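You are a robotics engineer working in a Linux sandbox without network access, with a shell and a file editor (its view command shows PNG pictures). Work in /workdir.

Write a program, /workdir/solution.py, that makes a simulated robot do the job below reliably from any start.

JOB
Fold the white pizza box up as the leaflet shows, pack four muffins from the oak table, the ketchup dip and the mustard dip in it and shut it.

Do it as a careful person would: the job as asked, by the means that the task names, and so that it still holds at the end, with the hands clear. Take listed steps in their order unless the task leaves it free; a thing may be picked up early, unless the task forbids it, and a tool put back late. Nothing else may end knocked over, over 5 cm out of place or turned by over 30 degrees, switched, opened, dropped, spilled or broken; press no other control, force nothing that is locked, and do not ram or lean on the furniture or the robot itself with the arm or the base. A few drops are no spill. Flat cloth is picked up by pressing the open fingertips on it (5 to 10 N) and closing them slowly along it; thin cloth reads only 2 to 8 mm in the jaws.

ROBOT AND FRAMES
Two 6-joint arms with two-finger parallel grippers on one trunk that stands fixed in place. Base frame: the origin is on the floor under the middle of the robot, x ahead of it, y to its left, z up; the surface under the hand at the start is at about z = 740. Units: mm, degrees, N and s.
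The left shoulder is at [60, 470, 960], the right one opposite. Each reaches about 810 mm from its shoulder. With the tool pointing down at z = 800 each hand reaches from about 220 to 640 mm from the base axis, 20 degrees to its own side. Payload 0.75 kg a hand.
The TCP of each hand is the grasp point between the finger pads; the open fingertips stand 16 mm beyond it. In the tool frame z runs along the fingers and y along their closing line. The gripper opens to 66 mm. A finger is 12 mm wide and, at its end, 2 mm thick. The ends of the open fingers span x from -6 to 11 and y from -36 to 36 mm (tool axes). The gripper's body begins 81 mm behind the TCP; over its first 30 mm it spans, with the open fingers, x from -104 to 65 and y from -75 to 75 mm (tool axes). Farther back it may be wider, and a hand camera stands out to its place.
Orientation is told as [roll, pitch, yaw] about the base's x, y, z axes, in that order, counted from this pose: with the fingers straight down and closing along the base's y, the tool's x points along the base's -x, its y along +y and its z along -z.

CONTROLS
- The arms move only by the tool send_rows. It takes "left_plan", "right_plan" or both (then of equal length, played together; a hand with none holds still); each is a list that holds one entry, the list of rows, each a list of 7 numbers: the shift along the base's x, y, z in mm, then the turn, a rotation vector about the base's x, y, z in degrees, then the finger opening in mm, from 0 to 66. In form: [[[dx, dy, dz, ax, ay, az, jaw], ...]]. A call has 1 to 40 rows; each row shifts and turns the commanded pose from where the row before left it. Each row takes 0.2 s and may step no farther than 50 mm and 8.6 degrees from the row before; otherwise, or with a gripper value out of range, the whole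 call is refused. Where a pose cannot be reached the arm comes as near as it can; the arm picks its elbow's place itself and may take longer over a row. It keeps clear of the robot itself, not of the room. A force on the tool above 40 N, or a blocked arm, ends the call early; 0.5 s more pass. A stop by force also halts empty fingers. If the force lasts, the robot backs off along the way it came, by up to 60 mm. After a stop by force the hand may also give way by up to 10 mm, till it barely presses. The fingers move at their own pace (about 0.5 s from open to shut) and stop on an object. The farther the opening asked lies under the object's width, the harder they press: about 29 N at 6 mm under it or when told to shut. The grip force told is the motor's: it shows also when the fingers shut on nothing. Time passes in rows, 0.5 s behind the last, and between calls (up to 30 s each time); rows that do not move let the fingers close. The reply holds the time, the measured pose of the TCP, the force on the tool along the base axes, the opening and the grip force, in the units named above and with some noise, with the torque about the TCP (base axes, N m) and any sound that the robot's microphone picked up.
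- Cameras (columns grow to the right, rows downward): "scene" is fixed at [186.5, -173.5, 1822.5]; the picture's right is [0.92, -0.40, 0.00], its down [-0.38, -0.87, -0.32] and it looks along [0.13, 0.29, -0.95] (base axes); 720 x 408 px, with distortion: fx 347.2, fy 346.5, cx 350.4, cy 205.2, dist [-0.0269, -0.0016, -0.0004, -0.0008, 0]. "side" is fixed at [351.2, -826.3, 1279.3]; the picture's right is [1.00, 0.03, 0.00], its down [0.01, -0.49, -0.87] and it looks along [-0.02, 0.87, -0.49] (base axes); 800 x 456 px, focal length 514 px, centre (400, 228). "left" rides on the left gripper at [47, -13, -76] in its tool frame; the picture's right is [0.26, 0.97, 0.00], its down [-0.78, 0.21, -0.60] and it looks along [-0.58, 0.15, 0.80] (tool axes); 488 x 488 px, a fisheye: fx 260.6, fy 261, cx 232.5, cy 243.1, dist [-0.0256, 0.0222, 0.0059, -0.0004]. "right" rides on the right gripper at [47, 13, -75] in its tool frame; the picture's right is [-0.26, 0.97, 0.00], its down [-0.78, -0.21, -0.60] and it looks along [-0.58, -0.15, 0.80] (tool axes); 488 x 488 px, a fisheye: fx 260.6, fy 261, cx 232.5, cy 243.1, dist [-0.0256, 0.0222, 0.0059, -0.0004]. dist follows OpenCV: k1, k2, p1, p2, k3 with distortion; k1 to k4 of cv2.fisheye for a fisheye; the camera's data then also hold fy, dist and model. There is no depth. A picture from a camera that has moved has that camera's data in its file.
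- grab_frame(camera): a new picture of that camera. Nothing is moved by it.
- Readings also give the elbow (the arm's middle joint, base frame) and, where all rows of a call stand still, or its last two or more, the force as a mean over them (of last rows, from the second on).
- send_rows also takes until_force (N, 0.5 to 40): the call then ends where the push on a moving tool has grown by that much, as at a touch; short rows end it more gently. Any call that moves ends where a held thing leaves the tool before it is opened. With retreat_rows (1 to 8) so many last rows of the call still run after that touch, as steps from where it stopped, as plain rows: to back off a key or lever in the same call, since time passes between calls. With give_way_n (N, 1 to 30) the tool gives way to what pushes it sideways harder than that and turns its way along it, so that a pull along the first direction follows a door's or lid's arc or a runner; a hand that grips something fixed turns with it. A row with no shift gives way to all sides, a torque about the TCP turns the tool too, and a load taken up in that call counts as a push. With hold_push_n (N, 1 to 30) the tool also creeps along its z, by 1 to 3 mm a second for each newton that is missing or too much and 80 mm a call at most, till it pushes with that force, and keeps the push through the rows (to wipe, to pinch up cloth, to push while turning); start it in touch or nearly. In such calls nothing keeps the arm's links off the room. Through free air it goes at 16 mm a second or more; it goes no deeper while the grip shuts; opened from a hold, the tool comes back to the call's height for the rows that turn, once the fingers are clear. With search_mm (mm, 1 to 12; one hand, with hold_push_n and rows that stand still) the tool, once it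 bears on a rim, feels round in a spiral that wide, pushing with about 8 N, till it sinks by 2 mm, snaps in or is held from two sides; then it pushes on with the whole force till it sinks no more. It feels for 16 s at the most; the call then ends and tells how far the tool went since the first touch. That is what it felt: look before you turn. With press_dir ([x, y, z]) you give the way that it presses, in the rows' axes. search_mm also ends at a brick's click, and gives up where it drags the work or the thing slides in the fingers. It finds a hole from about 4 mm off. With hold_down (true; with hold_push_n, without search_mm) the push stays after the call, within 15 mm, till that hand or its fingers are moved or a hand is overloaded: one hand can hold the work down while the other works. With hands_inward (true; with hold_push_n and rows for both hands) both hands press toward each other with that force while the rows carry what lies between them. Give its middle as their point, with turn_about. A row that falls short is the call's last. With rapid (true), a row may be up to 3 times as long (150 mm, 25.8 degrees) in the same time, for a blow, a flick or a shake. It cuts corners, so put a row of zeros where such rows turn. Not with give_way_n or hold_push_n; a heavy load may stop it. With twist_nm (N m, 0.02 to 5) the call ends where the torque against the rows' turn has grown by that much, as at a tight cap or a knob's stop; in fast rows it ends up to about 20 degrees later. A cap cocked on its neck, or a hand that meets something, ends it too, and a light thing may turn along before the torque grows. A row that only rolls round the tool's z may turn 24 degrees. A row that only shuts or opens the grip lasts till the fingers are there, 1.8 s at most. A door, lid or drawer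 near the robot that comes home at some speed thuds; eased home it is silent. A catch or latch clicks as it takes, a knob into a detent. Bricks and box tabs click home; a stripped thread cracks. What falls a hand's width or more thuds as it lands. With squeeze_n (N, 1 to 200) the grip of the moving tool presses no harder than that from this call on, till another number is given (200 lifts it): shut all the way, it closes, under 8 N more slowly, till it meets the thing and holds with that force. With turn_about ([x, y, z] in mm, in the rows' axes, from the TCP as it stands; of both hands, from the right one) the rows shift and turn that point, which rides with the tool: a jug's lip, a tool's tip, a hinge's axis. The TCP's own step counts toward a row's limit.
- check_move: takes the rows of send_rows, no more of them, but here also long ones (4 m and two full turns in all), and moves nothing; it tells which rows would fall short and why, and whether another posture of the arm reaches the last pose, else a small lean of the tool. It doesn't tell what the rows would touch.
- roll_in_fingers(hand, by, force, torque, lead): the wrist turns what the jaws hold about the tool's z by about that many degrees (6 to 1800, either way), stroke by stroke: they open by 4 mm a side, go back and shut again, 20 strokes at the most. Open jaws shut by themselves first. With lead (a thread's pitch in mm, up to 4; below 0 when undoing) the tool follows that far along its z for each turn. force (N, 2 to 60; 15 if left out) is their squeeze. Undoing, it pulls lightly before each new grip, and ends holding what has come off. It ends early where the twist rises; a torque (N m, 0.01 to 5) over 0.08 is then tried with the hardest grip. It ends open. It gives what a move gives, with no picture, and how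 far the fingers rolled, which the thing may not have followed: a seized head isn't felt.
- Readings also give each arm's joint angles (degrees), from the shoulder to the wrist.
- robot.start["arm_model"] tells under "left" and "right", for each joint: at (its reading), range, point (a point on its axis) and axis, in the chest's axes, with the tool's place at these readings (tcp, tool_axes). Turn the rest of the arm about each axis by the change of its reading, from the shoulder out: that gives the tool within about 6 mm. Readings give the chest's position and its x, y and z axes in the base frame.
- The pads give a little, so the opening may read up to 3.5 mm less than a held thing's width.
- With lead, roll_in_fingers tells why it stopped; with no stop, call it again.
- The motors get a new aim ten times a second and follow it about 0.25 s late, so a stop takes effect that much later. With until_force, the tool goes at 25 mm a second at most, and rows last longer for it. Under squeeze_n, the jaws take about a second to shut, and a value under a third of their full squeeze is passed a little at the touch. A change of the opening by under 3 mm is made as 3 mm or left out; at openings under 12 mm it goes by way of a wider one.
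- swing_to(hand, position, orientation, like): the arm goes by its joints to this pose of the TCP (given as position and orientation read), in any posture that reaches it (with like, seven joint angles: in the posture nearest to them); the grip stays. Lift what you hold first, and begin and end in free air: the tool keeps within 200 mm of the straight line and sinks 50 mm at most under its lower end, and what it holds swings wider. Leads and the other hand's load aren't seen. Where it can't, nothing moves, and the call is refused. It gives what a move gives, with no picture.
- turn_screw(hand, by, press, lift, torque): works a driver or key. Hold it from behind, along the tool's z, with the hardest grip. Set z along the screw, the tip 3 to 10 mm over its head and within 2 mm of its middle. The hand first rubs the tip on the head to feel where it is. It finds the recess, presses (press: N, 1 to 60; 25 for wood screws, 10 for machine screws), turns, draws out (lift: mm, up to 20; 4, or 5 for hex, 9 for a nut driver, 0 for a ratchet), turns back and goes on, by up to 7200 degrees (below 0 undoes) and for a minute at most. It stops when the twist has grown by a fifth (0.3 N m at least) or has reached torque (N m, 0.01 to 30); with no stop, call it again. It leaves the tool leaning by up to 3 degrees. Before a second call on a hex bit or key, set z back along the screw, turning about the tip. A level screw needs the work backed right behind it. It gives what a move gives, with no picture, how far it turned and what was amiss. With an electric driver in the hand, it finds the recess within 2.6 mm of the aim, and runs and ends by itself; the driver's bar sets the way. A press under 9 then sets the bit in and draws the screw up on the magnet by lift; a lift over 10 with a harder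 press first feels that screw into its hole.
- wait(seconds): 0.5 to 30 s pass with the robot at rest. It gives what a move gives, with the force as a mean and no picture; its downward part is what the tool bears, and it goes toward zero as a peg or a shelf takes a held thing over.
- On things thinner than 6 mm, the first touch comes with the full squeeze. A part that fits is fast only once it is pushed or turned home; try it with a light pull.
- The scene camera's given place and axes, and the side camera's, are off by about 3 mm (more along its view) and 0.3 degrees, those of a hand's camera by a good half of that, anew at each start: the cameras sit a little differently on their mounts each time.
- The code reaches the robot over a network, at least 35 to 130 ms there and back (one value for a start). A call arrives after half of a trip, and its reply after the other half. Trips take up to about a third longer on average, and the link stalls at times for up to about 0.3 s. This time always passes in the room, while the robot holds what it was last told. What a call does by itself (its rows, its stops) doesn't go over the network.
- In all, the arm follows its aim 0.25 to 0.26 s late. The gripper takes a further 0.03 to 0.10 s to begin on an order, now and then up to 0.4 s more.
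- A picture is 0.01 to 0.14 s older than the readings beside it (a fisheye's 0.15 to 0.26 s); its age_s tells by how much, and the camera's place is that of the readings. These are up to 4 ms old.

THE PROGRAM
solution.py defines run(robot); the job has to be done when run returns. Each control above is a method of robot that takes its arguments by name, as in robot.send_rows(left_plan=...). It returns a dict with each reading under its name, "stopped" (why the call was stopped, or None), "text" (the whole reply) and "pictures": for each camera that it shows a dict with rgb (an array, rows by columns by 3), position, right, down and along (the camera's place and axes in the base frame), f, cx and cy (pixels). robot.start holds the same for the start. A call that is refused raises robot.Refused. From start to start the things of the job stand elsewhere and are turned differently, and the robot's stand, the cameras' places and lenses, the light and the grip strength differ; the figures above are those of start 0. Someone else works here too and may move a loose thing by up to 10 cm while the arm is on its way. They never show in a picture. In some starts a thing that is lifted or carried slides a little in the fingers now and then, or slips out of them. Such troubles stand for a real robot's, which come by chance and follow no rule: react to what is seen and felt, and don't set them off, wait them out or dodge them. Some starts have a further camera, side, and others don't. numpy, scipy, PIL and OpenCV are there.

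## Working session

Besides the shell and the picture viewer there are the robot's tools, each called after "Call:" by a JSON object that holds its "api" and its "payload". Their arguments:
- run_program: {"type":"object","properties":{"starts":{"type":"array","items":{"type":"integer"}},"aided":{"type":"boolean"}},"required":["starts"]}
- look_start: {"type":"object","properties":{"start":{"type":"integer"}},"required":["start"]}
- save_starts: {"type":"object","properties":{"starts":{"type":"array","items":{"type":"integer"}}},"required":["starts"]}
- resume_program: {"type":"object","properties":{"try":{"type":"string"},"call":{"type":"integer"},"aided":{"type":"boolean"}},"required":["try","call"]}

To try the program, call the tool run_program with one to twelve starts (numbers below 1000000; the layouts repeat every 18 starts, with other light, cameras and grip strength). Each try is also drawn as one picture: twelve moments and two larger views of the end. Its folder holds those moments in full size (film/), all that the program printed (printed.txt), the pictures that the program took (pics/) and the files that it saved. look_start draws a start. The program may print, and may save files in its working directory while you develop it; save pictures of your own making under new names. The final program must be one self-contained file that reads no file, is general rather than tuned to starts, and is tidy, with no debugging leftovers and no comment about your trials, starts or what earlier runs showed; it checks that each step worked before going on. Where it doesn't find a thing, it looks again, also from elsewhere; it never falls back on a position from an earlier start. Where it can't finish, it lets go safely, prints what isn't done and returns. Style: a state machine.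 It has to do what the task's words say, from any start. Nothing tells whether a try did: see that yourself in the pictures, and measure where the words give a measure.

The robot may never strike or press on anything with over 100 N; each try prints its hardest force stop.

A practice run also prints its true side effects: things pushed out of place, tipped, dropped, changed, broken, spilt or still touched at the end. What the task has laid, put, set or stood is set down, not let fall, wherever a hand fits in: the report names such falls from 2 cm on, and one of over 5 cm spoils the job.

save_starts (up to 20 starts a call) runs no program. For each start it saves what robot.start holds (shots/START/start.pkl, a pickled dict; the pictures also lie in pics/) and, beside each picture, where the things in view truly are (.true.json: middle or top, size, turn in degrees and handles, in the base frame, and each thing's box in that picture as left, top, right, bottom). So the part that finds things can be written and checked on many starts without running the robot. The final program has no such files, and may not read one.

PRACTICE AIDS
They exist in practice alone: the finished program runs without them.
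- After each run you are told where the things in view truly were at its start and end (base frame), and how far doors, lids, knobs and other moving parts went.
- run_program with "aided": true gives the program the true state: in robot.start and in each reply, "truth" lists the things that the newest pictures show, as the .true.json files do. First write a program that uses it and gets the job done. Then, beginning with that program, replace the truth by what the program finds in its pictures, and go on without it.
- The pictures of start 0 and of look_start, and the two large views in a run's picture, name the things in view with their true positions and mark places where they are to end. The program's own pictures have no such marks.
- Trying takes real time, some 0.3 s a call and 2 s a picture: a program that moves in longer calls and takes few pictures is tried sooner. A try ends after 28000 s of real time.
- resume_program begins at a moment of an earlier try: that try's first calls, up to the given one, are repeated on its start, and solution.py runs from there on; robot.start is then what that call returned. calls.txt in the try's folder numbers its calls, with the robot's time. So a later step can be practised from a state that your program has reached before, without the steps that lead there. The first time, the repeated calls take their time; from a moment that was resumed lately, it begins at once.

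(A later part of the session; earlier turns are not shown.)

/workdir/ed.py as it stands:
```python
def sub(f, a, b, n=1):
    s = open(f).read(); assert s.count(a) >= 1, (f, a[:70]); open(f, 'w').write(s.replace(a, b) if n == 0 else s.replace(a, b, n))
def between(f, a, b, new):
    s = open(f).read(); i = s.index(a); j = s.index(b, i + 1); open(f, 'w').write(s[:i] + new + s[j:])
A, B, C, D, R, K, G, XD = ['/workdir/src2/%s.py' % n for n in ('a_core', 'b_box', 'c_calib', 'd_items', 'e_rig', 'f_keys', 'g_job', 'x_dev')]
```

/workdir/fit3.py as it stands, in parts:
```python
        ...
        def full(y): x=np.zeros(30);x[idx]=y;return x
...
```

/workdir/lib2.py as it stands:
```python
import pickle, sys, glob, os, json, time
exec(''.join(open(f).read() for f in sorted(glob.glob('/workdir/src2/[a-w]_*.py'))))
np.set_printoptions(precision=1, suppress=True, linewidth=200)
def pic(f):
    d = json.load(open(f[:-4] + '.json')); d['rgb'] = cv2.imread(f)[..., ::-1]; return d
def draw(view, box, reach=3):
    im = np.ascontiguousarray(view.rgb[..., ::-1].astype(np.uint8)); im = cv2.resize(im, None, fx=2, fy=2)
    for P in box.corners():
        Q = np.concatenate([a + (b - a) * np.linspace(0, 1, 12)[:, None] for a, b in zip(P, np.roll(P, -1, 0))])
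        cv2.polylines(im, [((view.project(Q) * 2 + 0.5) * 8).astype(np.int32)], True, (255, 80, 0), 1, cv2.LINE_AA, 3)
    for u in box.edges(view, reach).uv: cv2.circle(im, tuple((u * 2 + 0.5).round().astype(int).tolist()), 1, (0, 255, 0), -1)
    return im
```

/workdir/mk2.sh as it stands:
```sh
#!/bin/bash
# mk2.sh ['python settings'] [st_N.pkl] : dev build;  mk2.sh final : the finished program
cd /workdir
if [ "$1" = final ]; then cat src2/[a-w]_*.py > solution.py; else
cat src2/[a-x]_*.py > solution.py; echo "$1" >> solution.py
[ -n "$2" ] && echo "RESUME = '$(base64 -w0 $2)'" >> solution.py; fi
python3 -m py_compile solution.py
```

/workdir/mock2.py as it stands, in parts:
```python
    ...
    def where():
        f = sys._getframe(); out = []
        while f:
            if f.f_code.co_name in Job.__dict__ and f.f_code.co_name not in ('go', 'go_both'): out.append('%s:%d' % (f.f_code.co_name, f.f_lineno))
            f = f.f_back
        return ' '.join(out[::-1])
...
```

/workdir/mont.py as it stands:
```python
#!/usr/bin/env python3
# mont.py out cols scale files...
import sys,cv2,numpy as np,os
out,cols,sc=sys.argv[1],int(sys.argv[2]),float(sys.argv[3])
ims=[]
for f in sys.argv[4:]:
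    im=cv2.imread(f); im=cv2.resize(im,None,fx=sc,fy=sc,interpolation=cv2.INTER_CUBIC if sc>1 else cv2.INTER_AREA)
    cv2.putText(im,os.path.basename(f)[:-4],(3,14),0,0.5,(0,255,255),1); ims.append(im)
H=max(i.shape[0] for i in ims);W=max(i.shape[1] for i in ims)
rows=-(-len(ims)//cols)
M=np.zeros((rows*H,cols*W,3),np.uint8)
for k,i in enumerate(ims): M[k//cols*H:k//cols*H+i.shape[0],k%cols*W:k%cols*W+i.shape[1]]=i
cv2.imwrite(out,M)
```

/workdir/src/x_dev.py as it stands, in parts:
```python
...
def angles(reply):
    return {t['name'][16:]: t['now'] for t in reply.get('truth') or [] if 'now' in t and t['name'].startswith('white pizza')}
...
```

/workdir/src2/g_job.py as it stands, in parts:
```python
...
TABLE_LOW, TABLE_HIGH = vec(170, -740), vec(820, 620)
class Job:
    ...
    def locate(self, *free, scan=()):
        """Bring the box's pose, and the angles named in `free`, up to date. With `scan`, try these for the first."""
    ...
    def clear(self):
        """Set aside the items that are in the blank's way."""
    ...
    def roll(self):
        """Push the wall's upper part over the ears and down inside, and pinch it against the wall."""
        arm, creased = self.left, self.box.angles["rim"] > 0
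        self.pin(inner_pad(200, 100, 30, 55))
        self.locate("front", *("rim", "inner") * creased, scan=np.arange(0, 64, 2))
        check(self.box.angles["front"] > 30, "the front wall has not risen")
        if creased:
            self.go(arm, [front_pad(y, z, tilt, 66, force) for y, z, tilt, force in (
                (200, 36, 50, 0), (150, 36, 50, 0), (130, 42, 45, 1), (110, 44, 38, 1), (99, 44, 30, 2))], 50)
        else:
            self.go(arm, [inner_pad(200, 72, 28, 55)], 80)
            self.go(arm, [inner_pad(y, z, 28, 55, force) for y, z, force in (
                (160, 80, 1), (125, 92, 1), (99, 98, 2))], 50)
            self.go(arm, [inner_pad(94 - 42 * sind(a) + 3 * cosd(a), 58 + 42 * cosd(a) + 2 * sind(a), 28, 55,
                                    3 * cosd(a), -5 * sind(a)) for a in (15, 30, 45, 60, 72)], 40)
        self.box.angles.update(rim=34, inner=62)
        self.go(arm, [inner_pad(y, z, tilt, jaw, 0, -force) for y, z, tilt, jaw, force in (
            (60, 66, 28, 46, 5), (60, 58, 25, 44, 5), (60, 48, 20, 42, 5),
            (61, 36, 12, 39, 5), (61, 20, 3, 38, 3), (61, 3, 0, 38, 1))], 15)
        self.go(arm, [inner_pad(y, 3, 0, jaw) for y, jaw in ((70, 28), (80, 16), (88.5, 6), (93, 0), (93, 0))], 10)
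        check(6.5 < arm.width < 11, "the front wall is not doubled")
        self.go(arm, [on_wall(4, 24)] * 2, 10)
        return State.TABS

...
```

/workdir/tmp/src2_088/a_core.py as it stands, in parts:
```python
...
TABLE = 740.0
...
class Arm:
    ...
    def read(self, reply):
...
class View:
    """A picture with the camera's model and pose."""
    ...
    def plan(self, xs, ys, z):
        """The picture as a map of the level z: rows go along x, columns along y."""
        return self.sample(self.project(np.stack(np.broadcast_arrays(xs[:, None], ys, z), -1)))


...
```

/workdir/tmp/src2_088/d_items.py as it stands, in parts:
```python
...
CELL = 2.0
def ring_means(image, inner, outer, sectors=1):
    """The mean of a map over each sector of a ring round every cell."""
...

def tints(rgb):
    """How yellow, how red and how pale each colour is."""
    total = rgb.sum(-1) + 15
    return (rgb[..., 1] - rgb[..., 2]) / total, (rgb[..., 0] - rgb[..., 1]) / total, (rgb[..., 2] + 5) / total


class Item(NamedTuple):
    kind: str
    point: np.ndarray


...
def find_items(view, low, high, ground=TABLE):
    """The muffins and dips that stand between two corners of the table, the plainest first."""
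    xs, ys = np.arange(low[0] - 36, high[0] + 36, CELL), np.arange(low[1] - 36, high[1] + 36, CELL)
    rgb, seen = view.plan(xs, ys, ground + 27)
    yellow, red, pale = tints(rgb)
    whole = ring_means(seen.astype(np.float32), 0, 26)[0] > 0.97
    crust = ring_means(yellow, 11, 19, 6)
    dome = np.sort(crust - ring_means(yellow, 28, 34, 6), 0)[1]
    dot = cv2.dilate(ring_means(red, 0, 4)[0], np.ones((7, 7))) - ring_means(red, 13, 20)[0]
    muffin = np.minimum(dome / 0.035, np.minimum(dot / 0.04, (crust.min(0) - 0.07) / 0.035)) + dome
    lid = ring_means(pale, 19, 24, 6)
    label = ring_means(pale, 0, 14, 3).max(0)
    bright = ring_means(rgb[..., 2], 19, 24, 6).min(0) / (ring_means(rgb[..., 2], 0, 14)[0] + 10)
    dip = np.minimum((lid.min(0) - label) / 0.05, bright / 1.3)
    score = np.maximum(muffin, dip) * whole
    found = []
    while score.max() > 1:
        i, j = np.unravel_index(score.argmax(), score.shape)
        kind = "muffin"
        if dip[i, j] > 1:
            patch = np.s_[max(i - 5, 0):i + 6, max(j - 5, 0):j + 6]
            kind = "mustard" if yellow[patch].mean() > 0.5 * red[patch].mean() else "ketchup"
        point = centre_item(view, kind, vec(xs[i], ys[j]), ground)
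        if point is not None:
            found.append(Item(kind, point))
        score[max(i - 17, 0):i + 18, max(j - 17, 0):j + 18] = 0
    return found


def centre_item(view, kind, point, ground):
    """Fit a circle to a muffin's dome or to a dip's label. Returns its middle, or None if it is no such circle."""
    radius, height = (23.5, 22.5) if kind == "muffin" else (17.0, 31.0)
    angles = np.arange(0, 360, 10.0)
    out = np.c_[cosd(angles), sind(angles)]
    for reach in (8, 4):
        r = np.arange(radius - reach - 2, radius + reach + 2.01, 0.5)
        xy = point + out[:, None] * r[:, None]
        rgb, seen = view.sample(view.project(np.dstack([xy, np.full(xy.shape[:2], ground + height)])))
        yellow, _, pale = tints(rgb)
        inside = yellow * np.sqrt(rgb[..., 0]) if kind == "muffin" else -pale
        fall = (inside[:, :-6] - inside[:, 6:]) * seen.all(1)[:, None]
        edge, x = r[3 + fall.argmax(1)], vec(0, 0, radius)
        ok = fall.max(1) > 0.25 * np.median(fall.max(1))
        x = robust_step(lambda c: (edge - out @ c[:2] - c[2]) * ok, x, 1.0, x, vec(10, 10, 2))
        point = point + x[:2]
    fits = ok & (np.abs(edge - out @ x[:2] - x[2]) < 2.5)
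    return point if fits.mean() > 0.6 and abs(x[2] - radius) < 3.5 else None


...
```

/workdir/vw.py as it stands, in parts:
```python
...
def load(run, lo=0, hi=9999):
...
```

View /workdir/tmp/m.png

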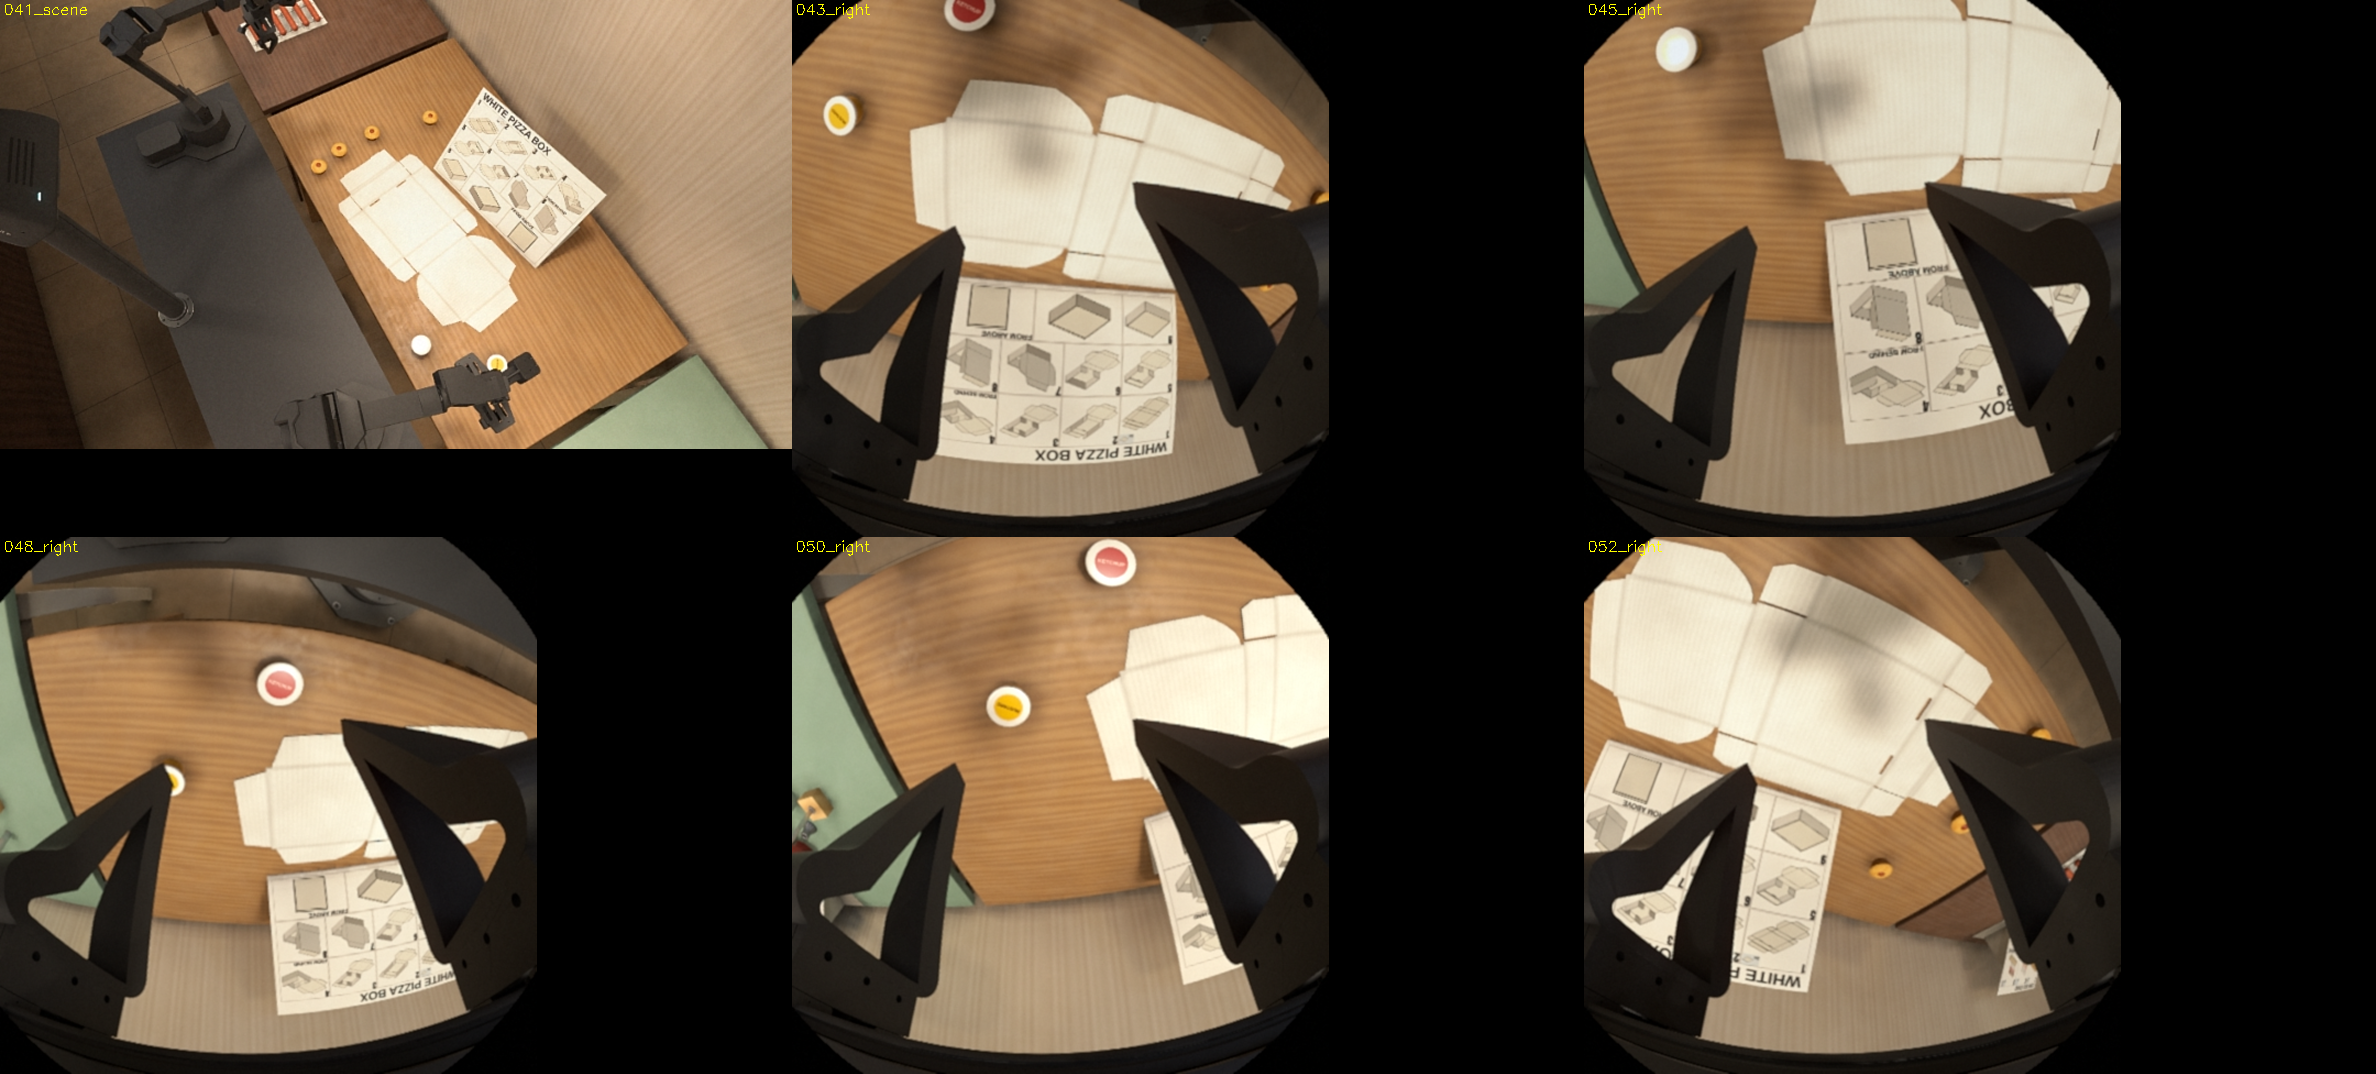

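```bash
cd /workdir && cat > tmp/dbg1.py <<'EOF'
exec(open('/workdir/lib2.py').read())
P='runs/088_start180209/pics/'
for f in ['041_scene','043_right','045_right','048_right','050_right']:
    v=View(pic(P+f+'.png'))
    print(f, v.p, [(i.kind,i.point) for i in find_items(v,TABLE_LOW,TABLE_HIGH)])
    low,high,ground=TABLE_LOW,TABLE_HIGH,TABLE
    xs, ys = np.arange(low[0] - 36, high[0] + 36, CELL), np.arange(low[1] - 36, high[1] + 36, CELL)
    rgb, seen = v.plan(xs, ys, ground + 27)
    yellow, red, pale = tints(rgb)
    lid = ring_means(pale, 19, 24, 6)
    label = ring_means(pale, 0, 14, 3).max(0)
    bright = ring_means(rgb[..., 2], 19, 24, 6).min(0) / (ring_means(rgb[..., 2], 0, 14)[0] + 10)
    dip = np.minimum((lid.min(0) - label) / 0.05, bright / 1.3)
    m=(np.abs(xs[:,None]-230)<90)&(np.abs(ys+380)<90)
    s=np.where(m,lid.min(0),-9); i,j=np.unravel_index(s.argmax(),s.shape)
    print('   best lid',xs[i],ys[j],'lid %.3f label %.3f bright %.2f dip %.2f'%(lid.min(0)[i,j],label[i,j],bright[i,j],dip[i,j]), rgb[i,j+3], rgb[i+11,j], 'max dip %.2f'%np.where(m,dip,-9).max())
    cv2.imwrite('tmp/pl_%s.png'%f, rgb[:130,:260,::-1][::-1,::-1])
EOF
python3 tmp/dbg1.py; python3 mont.py tmp/m.png 3 2.5 tmp/pl_04*.png tmp/pl_050_right.png; grep -n -i "ketchup\|mustard" runs/088_start180209/*.txt | head
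```

```text
041_scene [  95.  -533.2 2122.2] [('muffin', array([291.2, 248.5])), ('muffin', array([370.1, 271.7])), ('muffin', array([485.7, 276.9])), ('muffin', array([671.9, 240.6]))]
   best lid 294.0 -356.0 lid 0.311 label 0.332 bright 0.83 dip -0.43 [254.7 254.3 253.6] [250.9 242.8 221.7] max dip 0.03
043_right [ 330.3 -268.5 1081.5] [('mustard', array([ 433.5, -479.5]))]
   best lid 142.0 -468.0 lid 0.333 label 0.333 bright 0.00 dip 0.00 [0. 0. 0.] [0. 0. 0.] max dip 0.17
045_right [ 466.8 -330.8 1084. ] []
   best lid 142.0 -468.0 lid 0.333 label 0.333 bright -0.00 dip -0.00 [0. 0. 0.] [0. 0. 0.] max dip 0.00
048_right [ 202.7 -402.4 1077.9] []
   best lid 144.0 -298.0 lid 0.308 label 0.308 bright 0.84 dip -0.00 [76.8 71.4 65.6] [81.1 76.3 69.9] max dip 0.81
050_right [ 328.7 -439.6 1080.5] [('mustard', array([ 451.7, -499.1]))]
   best lid 142.0 -468.0 lid 0.333 label 0.333 bright -0.00 dip -0.00 [0. 0. 0.] [0. 0. 0.] max dip 0.77
runs/088_start180209/printed.txt:1:Could not find the muffins and the dips: not found: ketchup. Not done: fold up the far side, fold up the near side, fold in the back ears, fold in the front ears, fold up the front wall, roll the front wall over, press the tabs into their slots, fold up the back wall, fold in the lid's wings, fold in the lid's flap, pack the muffins and the dips, shut the lid.[ WARN:0@0.981] global loadsave.cpp:1063 imwrite_ Unsupported depth image for selected encoder is fallbacked to CV_8U.
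```

View /workdir/tmp/m.png

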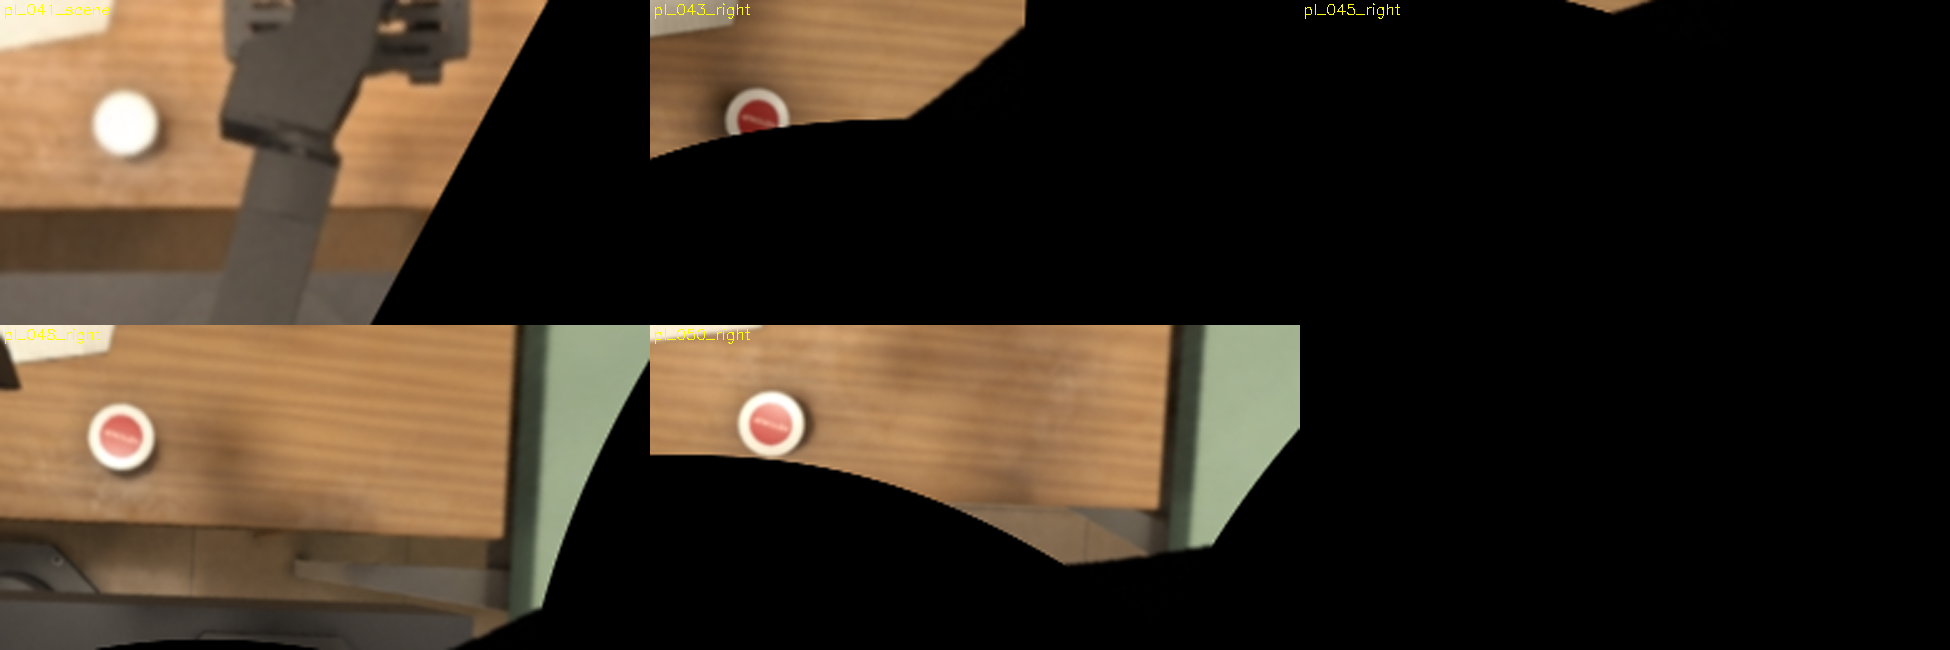

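```bash
cd /workdir && cp src2/d_items.py tmp/d_items_old.py && python3 - <<'EOF'
from ed import *
between(D, 'def tints(rgb):', 'class Item(', '''def tints(rgb):
    """How yellow and how red each colour is."""
    total = rgb.sum(-1) + 15
    return (rgb[..., 1] - rgb[..., 2]) / total, (rgb[..., 0] - rgb[..., 1]) / total


''')
sub(D, 'yellow, red, pale = tints(rgb)', 'yellow, red = tints(rgb)')
between(D, '    lid = ring_means(pale', '    score = ', '''    label = ring_means(yellow + red, 0, 14, 3).min(0) - ring_means(yellow + red, 19, 24, 6).max(0)
    lid = ring_means(rgb[..., 2], 19, 24, 6).min(0) / (ring_means(rgb[..., 2], 0, 14)[0] + 10)
    dip = np.minimum(label / 0.06, lid / 1.15)
    mustard = ring_means(yellow - red, 0, 14)[0] > ring_means(yellow - red, 19, 24)[0]
''')
between(D, '        kind = "muffin"\n', '        point = centre_item', '''        kind = "muffin" if dip[i, j] <= 1 else "mustard" if mustard[i, j] else "ketchup"
''')
sub(D, 'yellow, _, pale = tints(rgb)', 'yellow, red = tints(rgb)')
sub(D, 'if kind == "muffin" else -pale', 'if kind == "muffin" else yellow + red')
EOF
sed -n 1,75p src2/d_items.py; ls runs | wc -l; ls runs | tail -45 | tr '\n' ' '; ls shots | wc -l; ls shots/5000 shots/5000/pics
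```

```text
# ----------------------------------------------------- muffins and dip cups

CELL = 2.0


def ring_means(image, inner, outer, sectors=1):
    """The mean of a map over each sector of a ring round every cell."""
    n = int(outer / CELL) + 1
    x, y = np.mgrid[-n:n + 1, -n:n + 1] * CELL
    ring = (np.hypot(x, y) >= inner) & (np.hypot(x, y) <= outer)
    sector = np.floor(atand(y, x) * sectors / 360) % sectors
    kernels = [(ring & (sector == k)).astype(np.float32) for k in range(sectors)]
    return np.array([cv2.filter2D(image, -1, k / k.sum()) for k in kernels])


def tints(rgb):
    """How yellow and how red each colour is."""
    total = rgb.sum(-1) + 15
    return (rgb[..., 1] - rgb[..., 2]) / total, (rgb[..., 0] - rgb[..., 1]) / total


class Item(NamedTuple):
    kind: str
    point: np.ndarray


def apart(points, items):
    """How far points are from the nearest of these items."""
    return np.min([np.linalg.norm(points - other, axis=-1) for other in [vec(9999, 0)] + [i.point for i in items]], 0)


def find_items(view, low, high, ground=TABLE):
    """The muffins and dips that stand between two corners of the table, the plainest first."""
    xs, ys = np.arange(low[0] - 36, high[0] + 36, CELL), np.arange(low[1] - 36, high[1] + 36, CELL)
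    rgb, seen = view.plan(xs, ys, ground + 27)
    yellow, red = tints(rgb)
    whole = ring_means(seen.astype(np.float32), 0, 26)[0] > 0.97
    crust = ring_means(yellow, 11, 19, 6)
    dome = np.sort(crust - ring_means(yellow, 28, 34, 6), 0)[1]
    dot = cv2.dilate(ring_means(red, 0, 4)[0], np.ones((7, 7))) - ring_means(red, 13, 20)[0]
    muffin = np.minimum(dome / 0.035, np.minimum(dot / 0.04, (crust.min(0) - 0.07) / 0.035)) + dome
    label = ring_means(yellow + red, 0, 14, 3).min(0) - ring_means(yellow + red, 19, 24, 6).max(0)
    lid = ring_means(rgb[..., 2], 19, 24, 6).min(0) / (ring_means(rgb[..., 2], 0, 14)[0] + 10)
    dip = np.minimum(label / 0.06, lid / 1.15)
    mustard = ring_means(yellow - red, 0, 14)[0] > ring_means(yellow - red, 19, 24)[0]
    score = np.maximum(muffin, dip) * whole
    found = []
    while score.max() > 1:
        i, j = np.unravel_index(score.argmax(), score.shape)
        kind = "muffin" if dip[i, j] <= 1 else "mustard" if mustard[i, j] else "ketchup"
        point = centre_item(view, kind, vec(xs[i], ys[j]), ground)
        if point is not None:
            found.append(Item(kind, point))
        score[max(i - 17, 0):i + 18, max(j - 17, 0):j + 18] = 0
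    return found


def centre_item(view, kind, point, ground):
    """Fit a circle to a muffin's dome or to a dip's label. Returns its middle, or None if it is no such circle."""
    radius, height = (23.5, 22.5) if kind == "muffin" else (17.0, 31.0)
    angles = np.arange(0, 360, 10.0)
    out = np.c_[cosd(angles), sind(angles)]
    for reach in (8, 4):
        r = np.arange(radius - reach - 2, radius + reach + 2.01, 0.5)
        xy = point + out[:, None] * r[:, None]
        rgb, seen = view.sample(view.project(np.dstack([xy, np.full(xy.shape[:2], ground + height)])))
        yellow, red = tints(rgb)
        inside = yellow * np.sqrt(rgb[..., 0]) if kind == "muffin" else yellow + red
        fall = (inside[:, :-6] - inside[:, 6:]) * seen.all(1)[:, None]
        edge, x = r[3 + fall.argmax(1)], vec(0, 0, radius)
        ok = fall.max(1) > 0.25 * np.median(fall.max(1))
        x = robust_step(lambda c: (edge - out @ c[:2] - c[2]) * ok, x, 1.0, x, vec(10, 10, 2))
        point = point + x[:2]
153
077_start103 078_start112 078_start113 078_start114 078_start115 078_start116 078_start117 078_start2018 078_start2037 078_start2056 078_start2075 078_start2094 078_start2113 080_start123456 080_start18016 080_start300006 080_start36008 080_start411103 080_start52120 080_start540017 080_start654331 080_start720009 080_start7215 080_start77789 080_start900014 081_start36008 082_start36008 083_start36008 084_start36008 084_start900014 085_start36008 086_start900014 087_start36008 088_start180000 088_start180019 088_start180038 088_start180057 088_start180076 088_start180095 088_start180114 088_start180133 088_start180152 088_start180171 088_start180190 088_start180209 56
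shots/5000:
pics
start.pkl

shots/5000/pics:
000_left.json
000_left.png
000_left.true.json
000_right.json
000_right.png
000_right.true.json
000_scene.json
000_scene.png
000_scene.true.json
000_side.json
000_side.png
000_side.true.json
```

```bash
cd /workdir && cat > tmp/cmp_items.py <<'EOF'
exec(open('/workdir/lib2.py').read())
import multiprocessing as mp
old = dict(globals()); exec(open('tmp/d_items_old.py').read(), old)
cv2.setNumThreads(1)
def one(f):
    v = View(pic(f))
    if v.fisheye:
        h, w = v.clear.shape; y, x = np.mgrid[:h, :w]
        v.clear[np.hypot(x - v.centre[0], y - v.centre[1]) > 1.08 * v.focal[0]] = 0
        v.clear[int(v.centre[1] + 0.72 * v.focal[1]):] = 0
    a = old['find_items'](v, TABLE_LOW, TABLE_HIGH); b = find_items(v, TABLE_LOW, TABLE_HIGH)
    return f, [tuple(i) for i in a], [tuple(i) for i in b], (v.R, v.p)
files = sorted(glob.glob('shots/*/pics/000_scene.png') + glob.glob('shots/*/pics/000_right.png') + glob.glob('shots/*/pics/000_left.png'))
for r in sys.argv[1:]: files += sorted(f for f in glob.glob(f'runs/{r}*/pics/*.png') if 'side' not in f)
print(len(files))
with mp.Pool(2) as p: res = p.map(one, files, 8)
pickle.dump(res, open('tmp/cmp_items.pkl', 'wb'))
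EOF
time python3 tmp/cmp_items.py 088 080
cat > tmp/cmp_items2.py <<'EOF'
exec(open('/workdir/lib2.py').read())
res = pickle.load(open('tmp/cmp_items.pkl', 'rb'))
lost, gained, d = [], [], []
for f, a, b, _ in res:
    for k, p in a:
        m = [q for kk, q in b if kk == k and np.hypot(*(p - q)) < 10]
        if m:
            if k != 'muffin': d.append(np.hypot(*(p - m[0])))
        else: lost.append((f, k, p))
    for k, p in b:
        if not [q for kk, q in a if kk == k and np.hypot(*(p - q)) < 10]: gained.append((f, k, p))
print(len(d), np.percentile(d, [50, 90, 99, 100]).round(2).tolist(), 'lost', len(lost), 'gained', len(gained))
def sheet(l, name):
    ims = []
    for f, k, p in l[:160]:
        v = View(pic(f)); rgb, _ = v.plan(p[0] + np.arange(-50, 50, 1.), p[1] + np.arange(-50, 50, 1.), TABLE + 27)
        im = np.ascontiguousarray(rgb[..., ::-1].clip(0, 255).astype(np.uint8)); cv2.putText(im, '%d %s' % (len(ims), k[:4]), (2, 10), 0, 0.38, (255, 0, 0), 1); ims.append(im)
    if not ims: ims = [np.zeros((100, 100, 3), np.uint8)]
    while len(ims) % 16: ims.append(np.zeros_like(ims[0]))
    return np.vstack([np.hstack(ims[i:i + 16]) for i in range(0, len(ims), 16)])
cv2.imwrite('tmp/m.png', np.vstack([sheet(lost, 'lost'), np.full((12, 1600, 3), 255, np.uint8), sheet(gained, 'gained')]))
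pickle.dump((lost, gained), open('tmp/lg.pkl', 'wb'))
EOF
python3 tmp/cmp_items2.py
```

```text
2684
Still running in the background as job /tmp/bash_jobs.1000/31d276e66130 (pid 13089).
```

View /workdir/tmp/m.png

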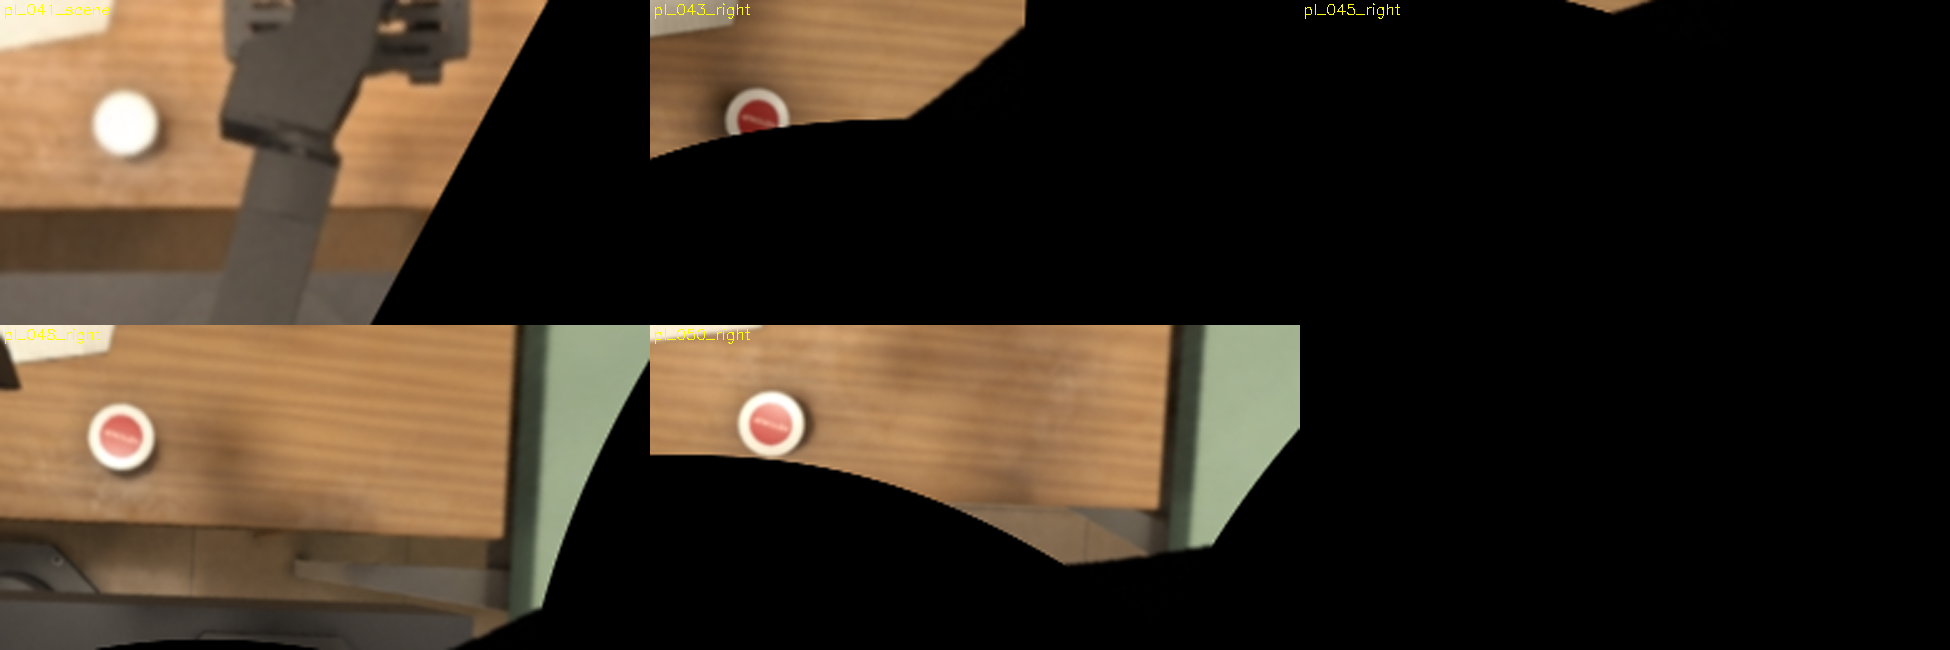

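```bash
cd /workdir && d=runs/088_start180133; cat $d/printed.txt | tail -12; sed -n 235,325p $d/calls.txt | cut -c1-150; ls $d/pics/*.png | tr '\n' ' ' | sed 's/runs[^ ]*pics\///g' | cut -c 400-
```

```text
  File "<frozen runpy>", line 88, in _run_code
  File "solution.py", line 1647, in run
    Job(robot).run()
    ~~~~~~~~~~~~~~^^
  File "solution.py", line 1003, in run
    state = getattr(self, state.name.lower())()
  File "solution.py", line 1352, in roll
    self.locate("front", *("rim", "inner") * creased, scan=np.arange(0, 64, 2))
                          ~~~~~~~~~~~~~~~~~^~~~~~~~~
TypeError: can't multiply sequence by non-int of type 'numpy.bool'
235 543.9 s send_rows
236 544.9 s send_rows
237 545.7 s swing_to
238 548.0 s send_rows
239 549.0 s send_rows
240 549.9 s send_rows
241 550.9 s send_rows
242 551.9 s send_rows
243 552.6 s send_rows
244 554.0 s send_rows
245 555.1 s send_rows
246 559.3 s send_rows
247 560.1 s swing_to
248 561.0 s send_rows
249 563.0 s send_rows
250 565.0 s send_rows
251 566.3 s send_rows
252 568.1 s send_rows
253 569.0 s send_rows
254 571.2 s send_rows
255 572.9 s send_rows
256 574.5 s send_rows
257 576.5 s swing_to
258 578.2 s swing_to
259 578.2 s grab_frame
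260 579.2 s swing_to
261 579.9 s swing_to
262 580.0 s grab_frame
263 585.4 s send_rows
264 586.2 s swing_to
265 590.4 s send_rows
266 591.1 s swing_to
267 592.2 s wait
268 592.2 s grab_frame
269 592.3 s grab_frame
270 592.4 s grab_frame
271 594.2 s send_rows
272 595.9 s send_rows
273 598.3 s send_rows
274 601.7 s send_rows
275 603.1 s send_rows
276 603.8 s swing_to
277 605.2 s send_rows
278 606.0 s swing_to
279 607.0 s wait
280 607.1 s grab_frame
281 607.1 s grab_frame
282 607.2 s grab_frame
283 611.4 s send_rows
284 612.2 s swing_to
285 617.3 s send_rows
286 618.1 s swing_to
287 619.2 s wait
288 619.2 s grab_frame
289 619.3 s grab_frame
290 619.4 s grab_frame
291 620.9 s send_rows
292 623.3 s send_rows
293 624.3 s wait
294 624.4 s grab_frame
295 624.6 s grab_frame
296 626.5 s send_rows
297 628.3 s send_rows
298 629.2 s send_rows
299 631.4 s send_rows
300 633.2 s send_rows
301 634.7 s send_rows
302 636.2 s swing_to
303 637.9 s swing_to
304 638.0 s grab_frame
305 638.9 s swing_to
306 639.6 s swing_to
307 639.7 s grab_frame
308 643.7 s send_rows
309 644.4 s swing_to
310 649.0 s send_rows
311 649.8 s swing_to
312 650.8 s wait
313 650.9 s grab_frame
314 650.9 s grab_frame
315 651.0 s grab_frame
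316 652.6 s send_rows
317 654.7 s send_rows
ight.png 093_scene.png 100_left.png 101_right.png 102_scene.png 119_left.png 120_right.png 121_scene.png 127_left.png 128_right.png 129_scene.png 146_left.png 147_right.png 148_scene.png 154_left.png 155_right.png 156_scene.png 184_left.png 185_right.png 186_scene.png 214_left.png 215_right.png 216_scene.png 230_left.png 231_scene.png 247_scene.png 250_scene.png 256_left.png 257_right.png 258_scene.png 262_left.png 263_scene.png 292_scene.png 295_scene.png 301_left.png 302_right.png 303_scene.png 313_left.png 314_right.png 315_scene.png 321_left.png 322_right.png 323_scene.png 327_left.png 328_scene.png 337_scene.png 340_scene.png 346_left.png 347_right.png 348_scene.png 
```

```bash
cd /workdir && d=runs/088_start180133; sed -n 195,236p $d/calls.txt | cut -c1-150 | tr '\n' ';'; P=$d/pics; python3 - <<'EOF'
import cv2,numpy as np
P='/workdir/runs/088_start180133/pics/'
L=[cv2.imread(P+n+'.png') for n in ['230_left','256_left','262_left','301_left','313_left','321_left','327_left','346_left']]
R=[cv2.imread(P+n+'.png') for n in ['215_right','257_right','302_right','347_right']]
ims=L+R
cv2.imwrite('/workdir/tmp/m2.png',np.vstack([np.hstack(ims[i:i+4]) for i in (0,4,8)]))
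EOF
```

```text
195 477.5 s send_rows;196 478.9 s send_rows;197 479.6 s swing_to;198 480.7 s wait;199 480.8 s grab_frame;200 480.8 s grab_frame;201 482.6 s send_rows;202 485.5 s send_rows;203 488.1 s send_rows;204 493.7 s send_rows;205 494.5 s send_rows;206 496.0 s send_rows;207 497.4 s send_rows;208 499.1 s send_rows;209 500.3 s send_rows;210 502.5 s send_rows;211 504.2 s send_rows;212 505.8 s send_rows;213 507.8 s swing_to;214 509.5 s swing_to;215 509.6 s grab_frame;216 510.4 s swing_to;217 511.2 s swing_to;218 511.2 s grab_frame;219 515.5 s send_rows;220 516.2 s swing_to;221 520.8 s send_rows;222 521.6 s swing_to;223 522.6 s wait;224 522.7 s grab_frame;225 522.7 s grab_frame;226 522.8 s grab_frame;227 524.4 s send_rows;228 526.5 s send_rows;229 527.6 s wait;230 527.6 s grab_frame;231 527.7 s grab_frame;232 534.6 s send_rows;233 540.6 s send_rows;234 542.8 s send_rows;235 543.9 s send_rows;236 544.9 s send_rows;
```

View /workdir/tmp/m2.png

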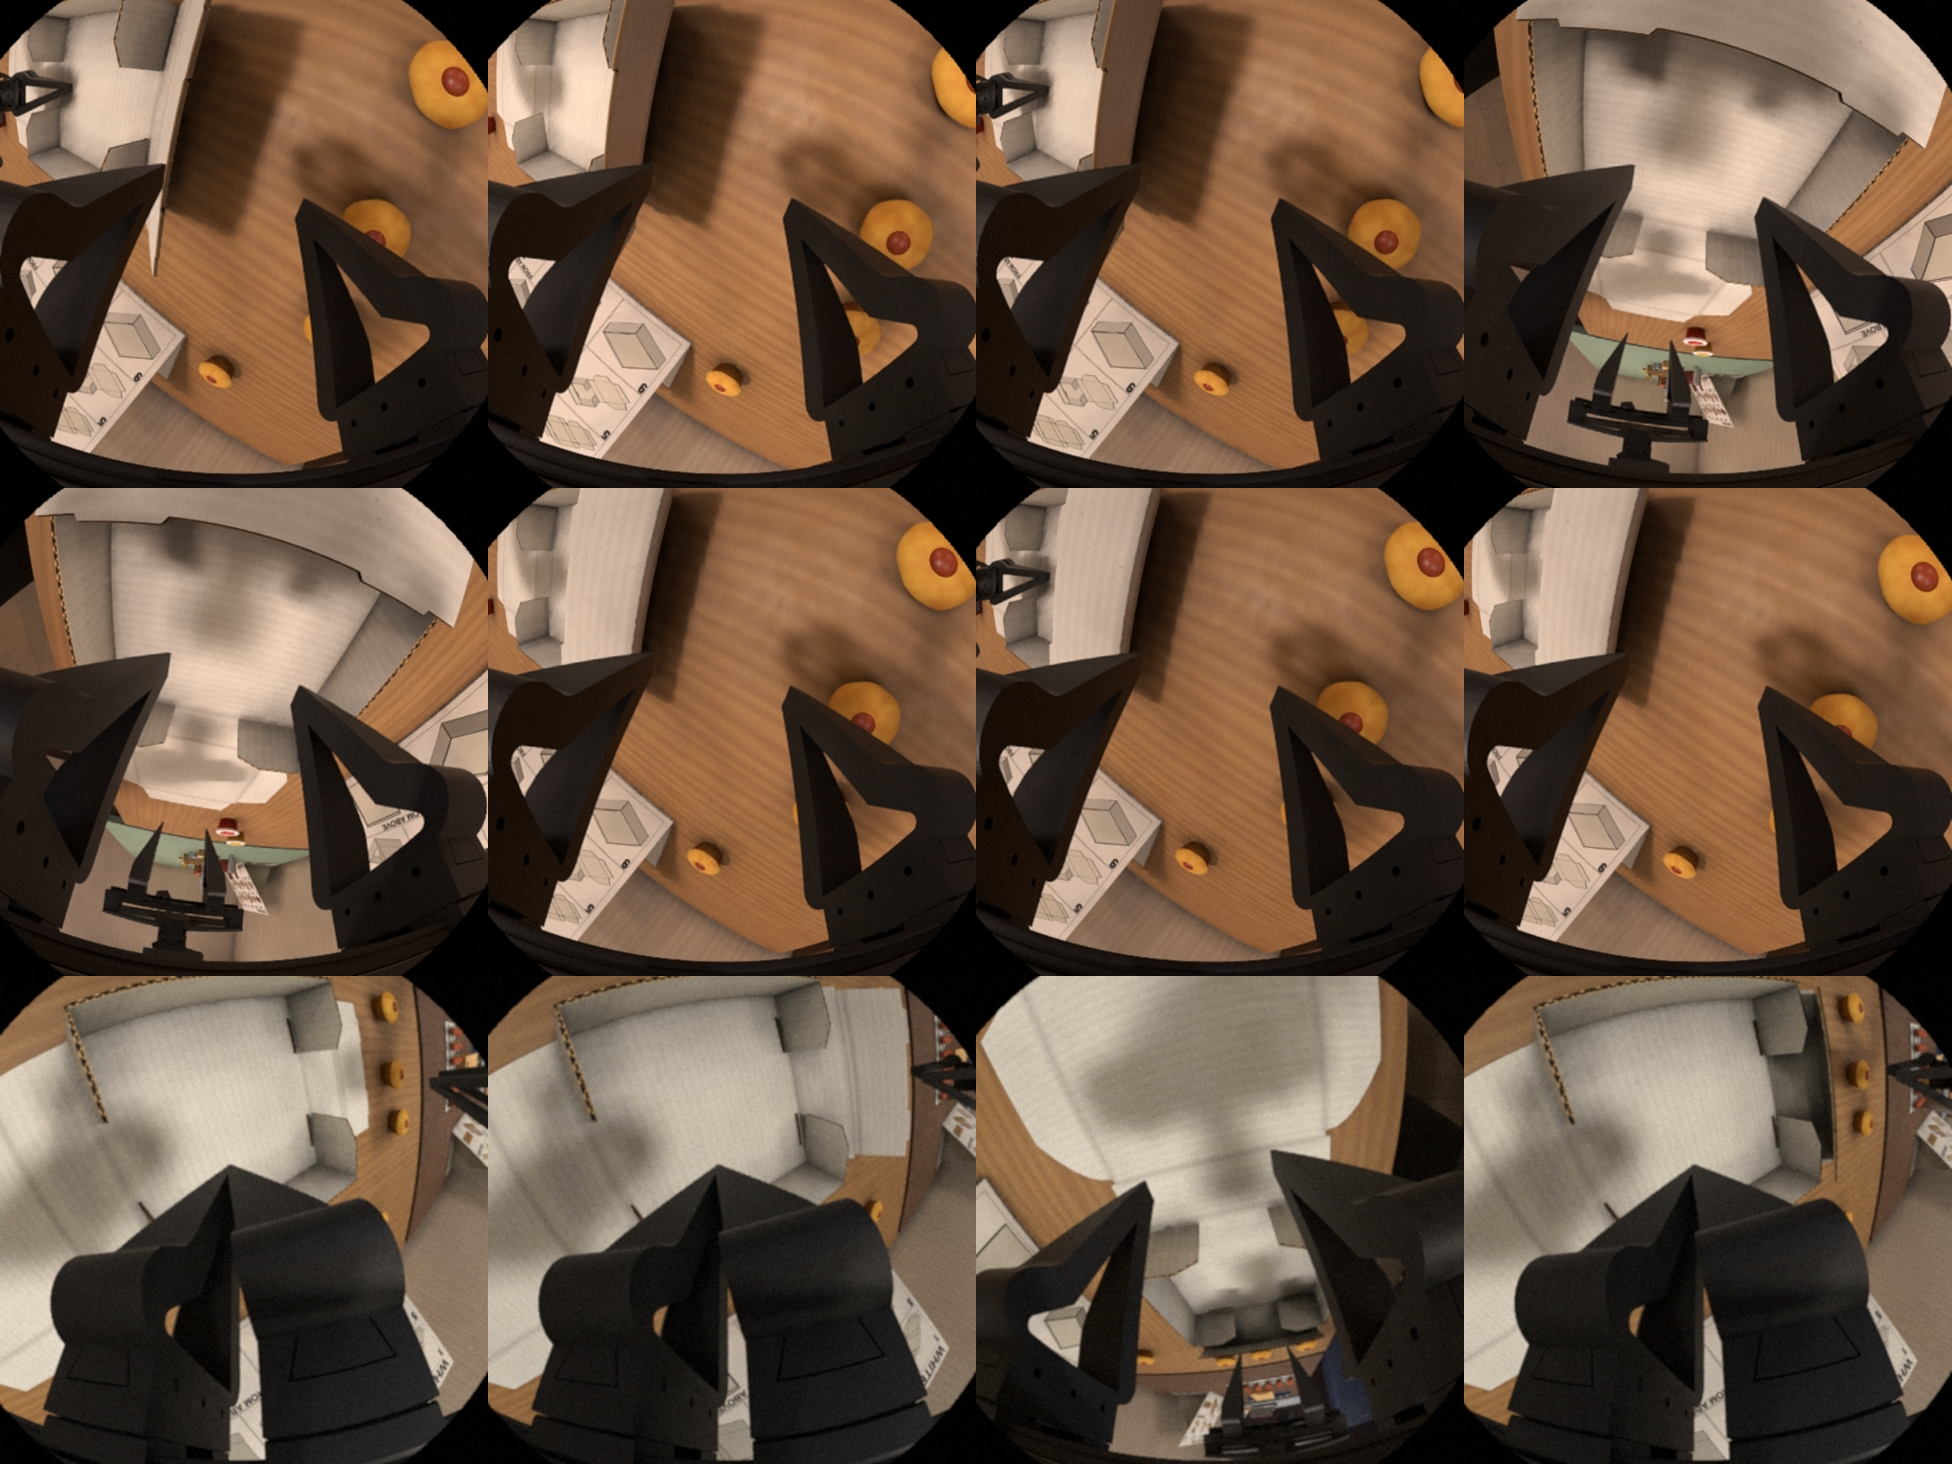

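```bash
cd /workdir && python3 - <<'EOF'
from ed import *
sub(G, 'arm, creased = self.left, self.box.angles["rim"] > 0', 'arm, creased = self.left, self.box.angles["rim"] > 10')
sub(G, 'self.locate("front", *("rim", "inner") * creased, scan=np.arange(0, 64, 2))', 'self.locate("front", *(("rim", "inner") if creased else ()), scan=np.arange(0, 64, 2))')
EOF
./mk2.sh 'VERBOSE=("FRONT","ROLL","TABS"); UNTIL="BACK"'; cat /tmp/bash_jobs.1000/31d276e66130/stdout
```

```text
2684
```

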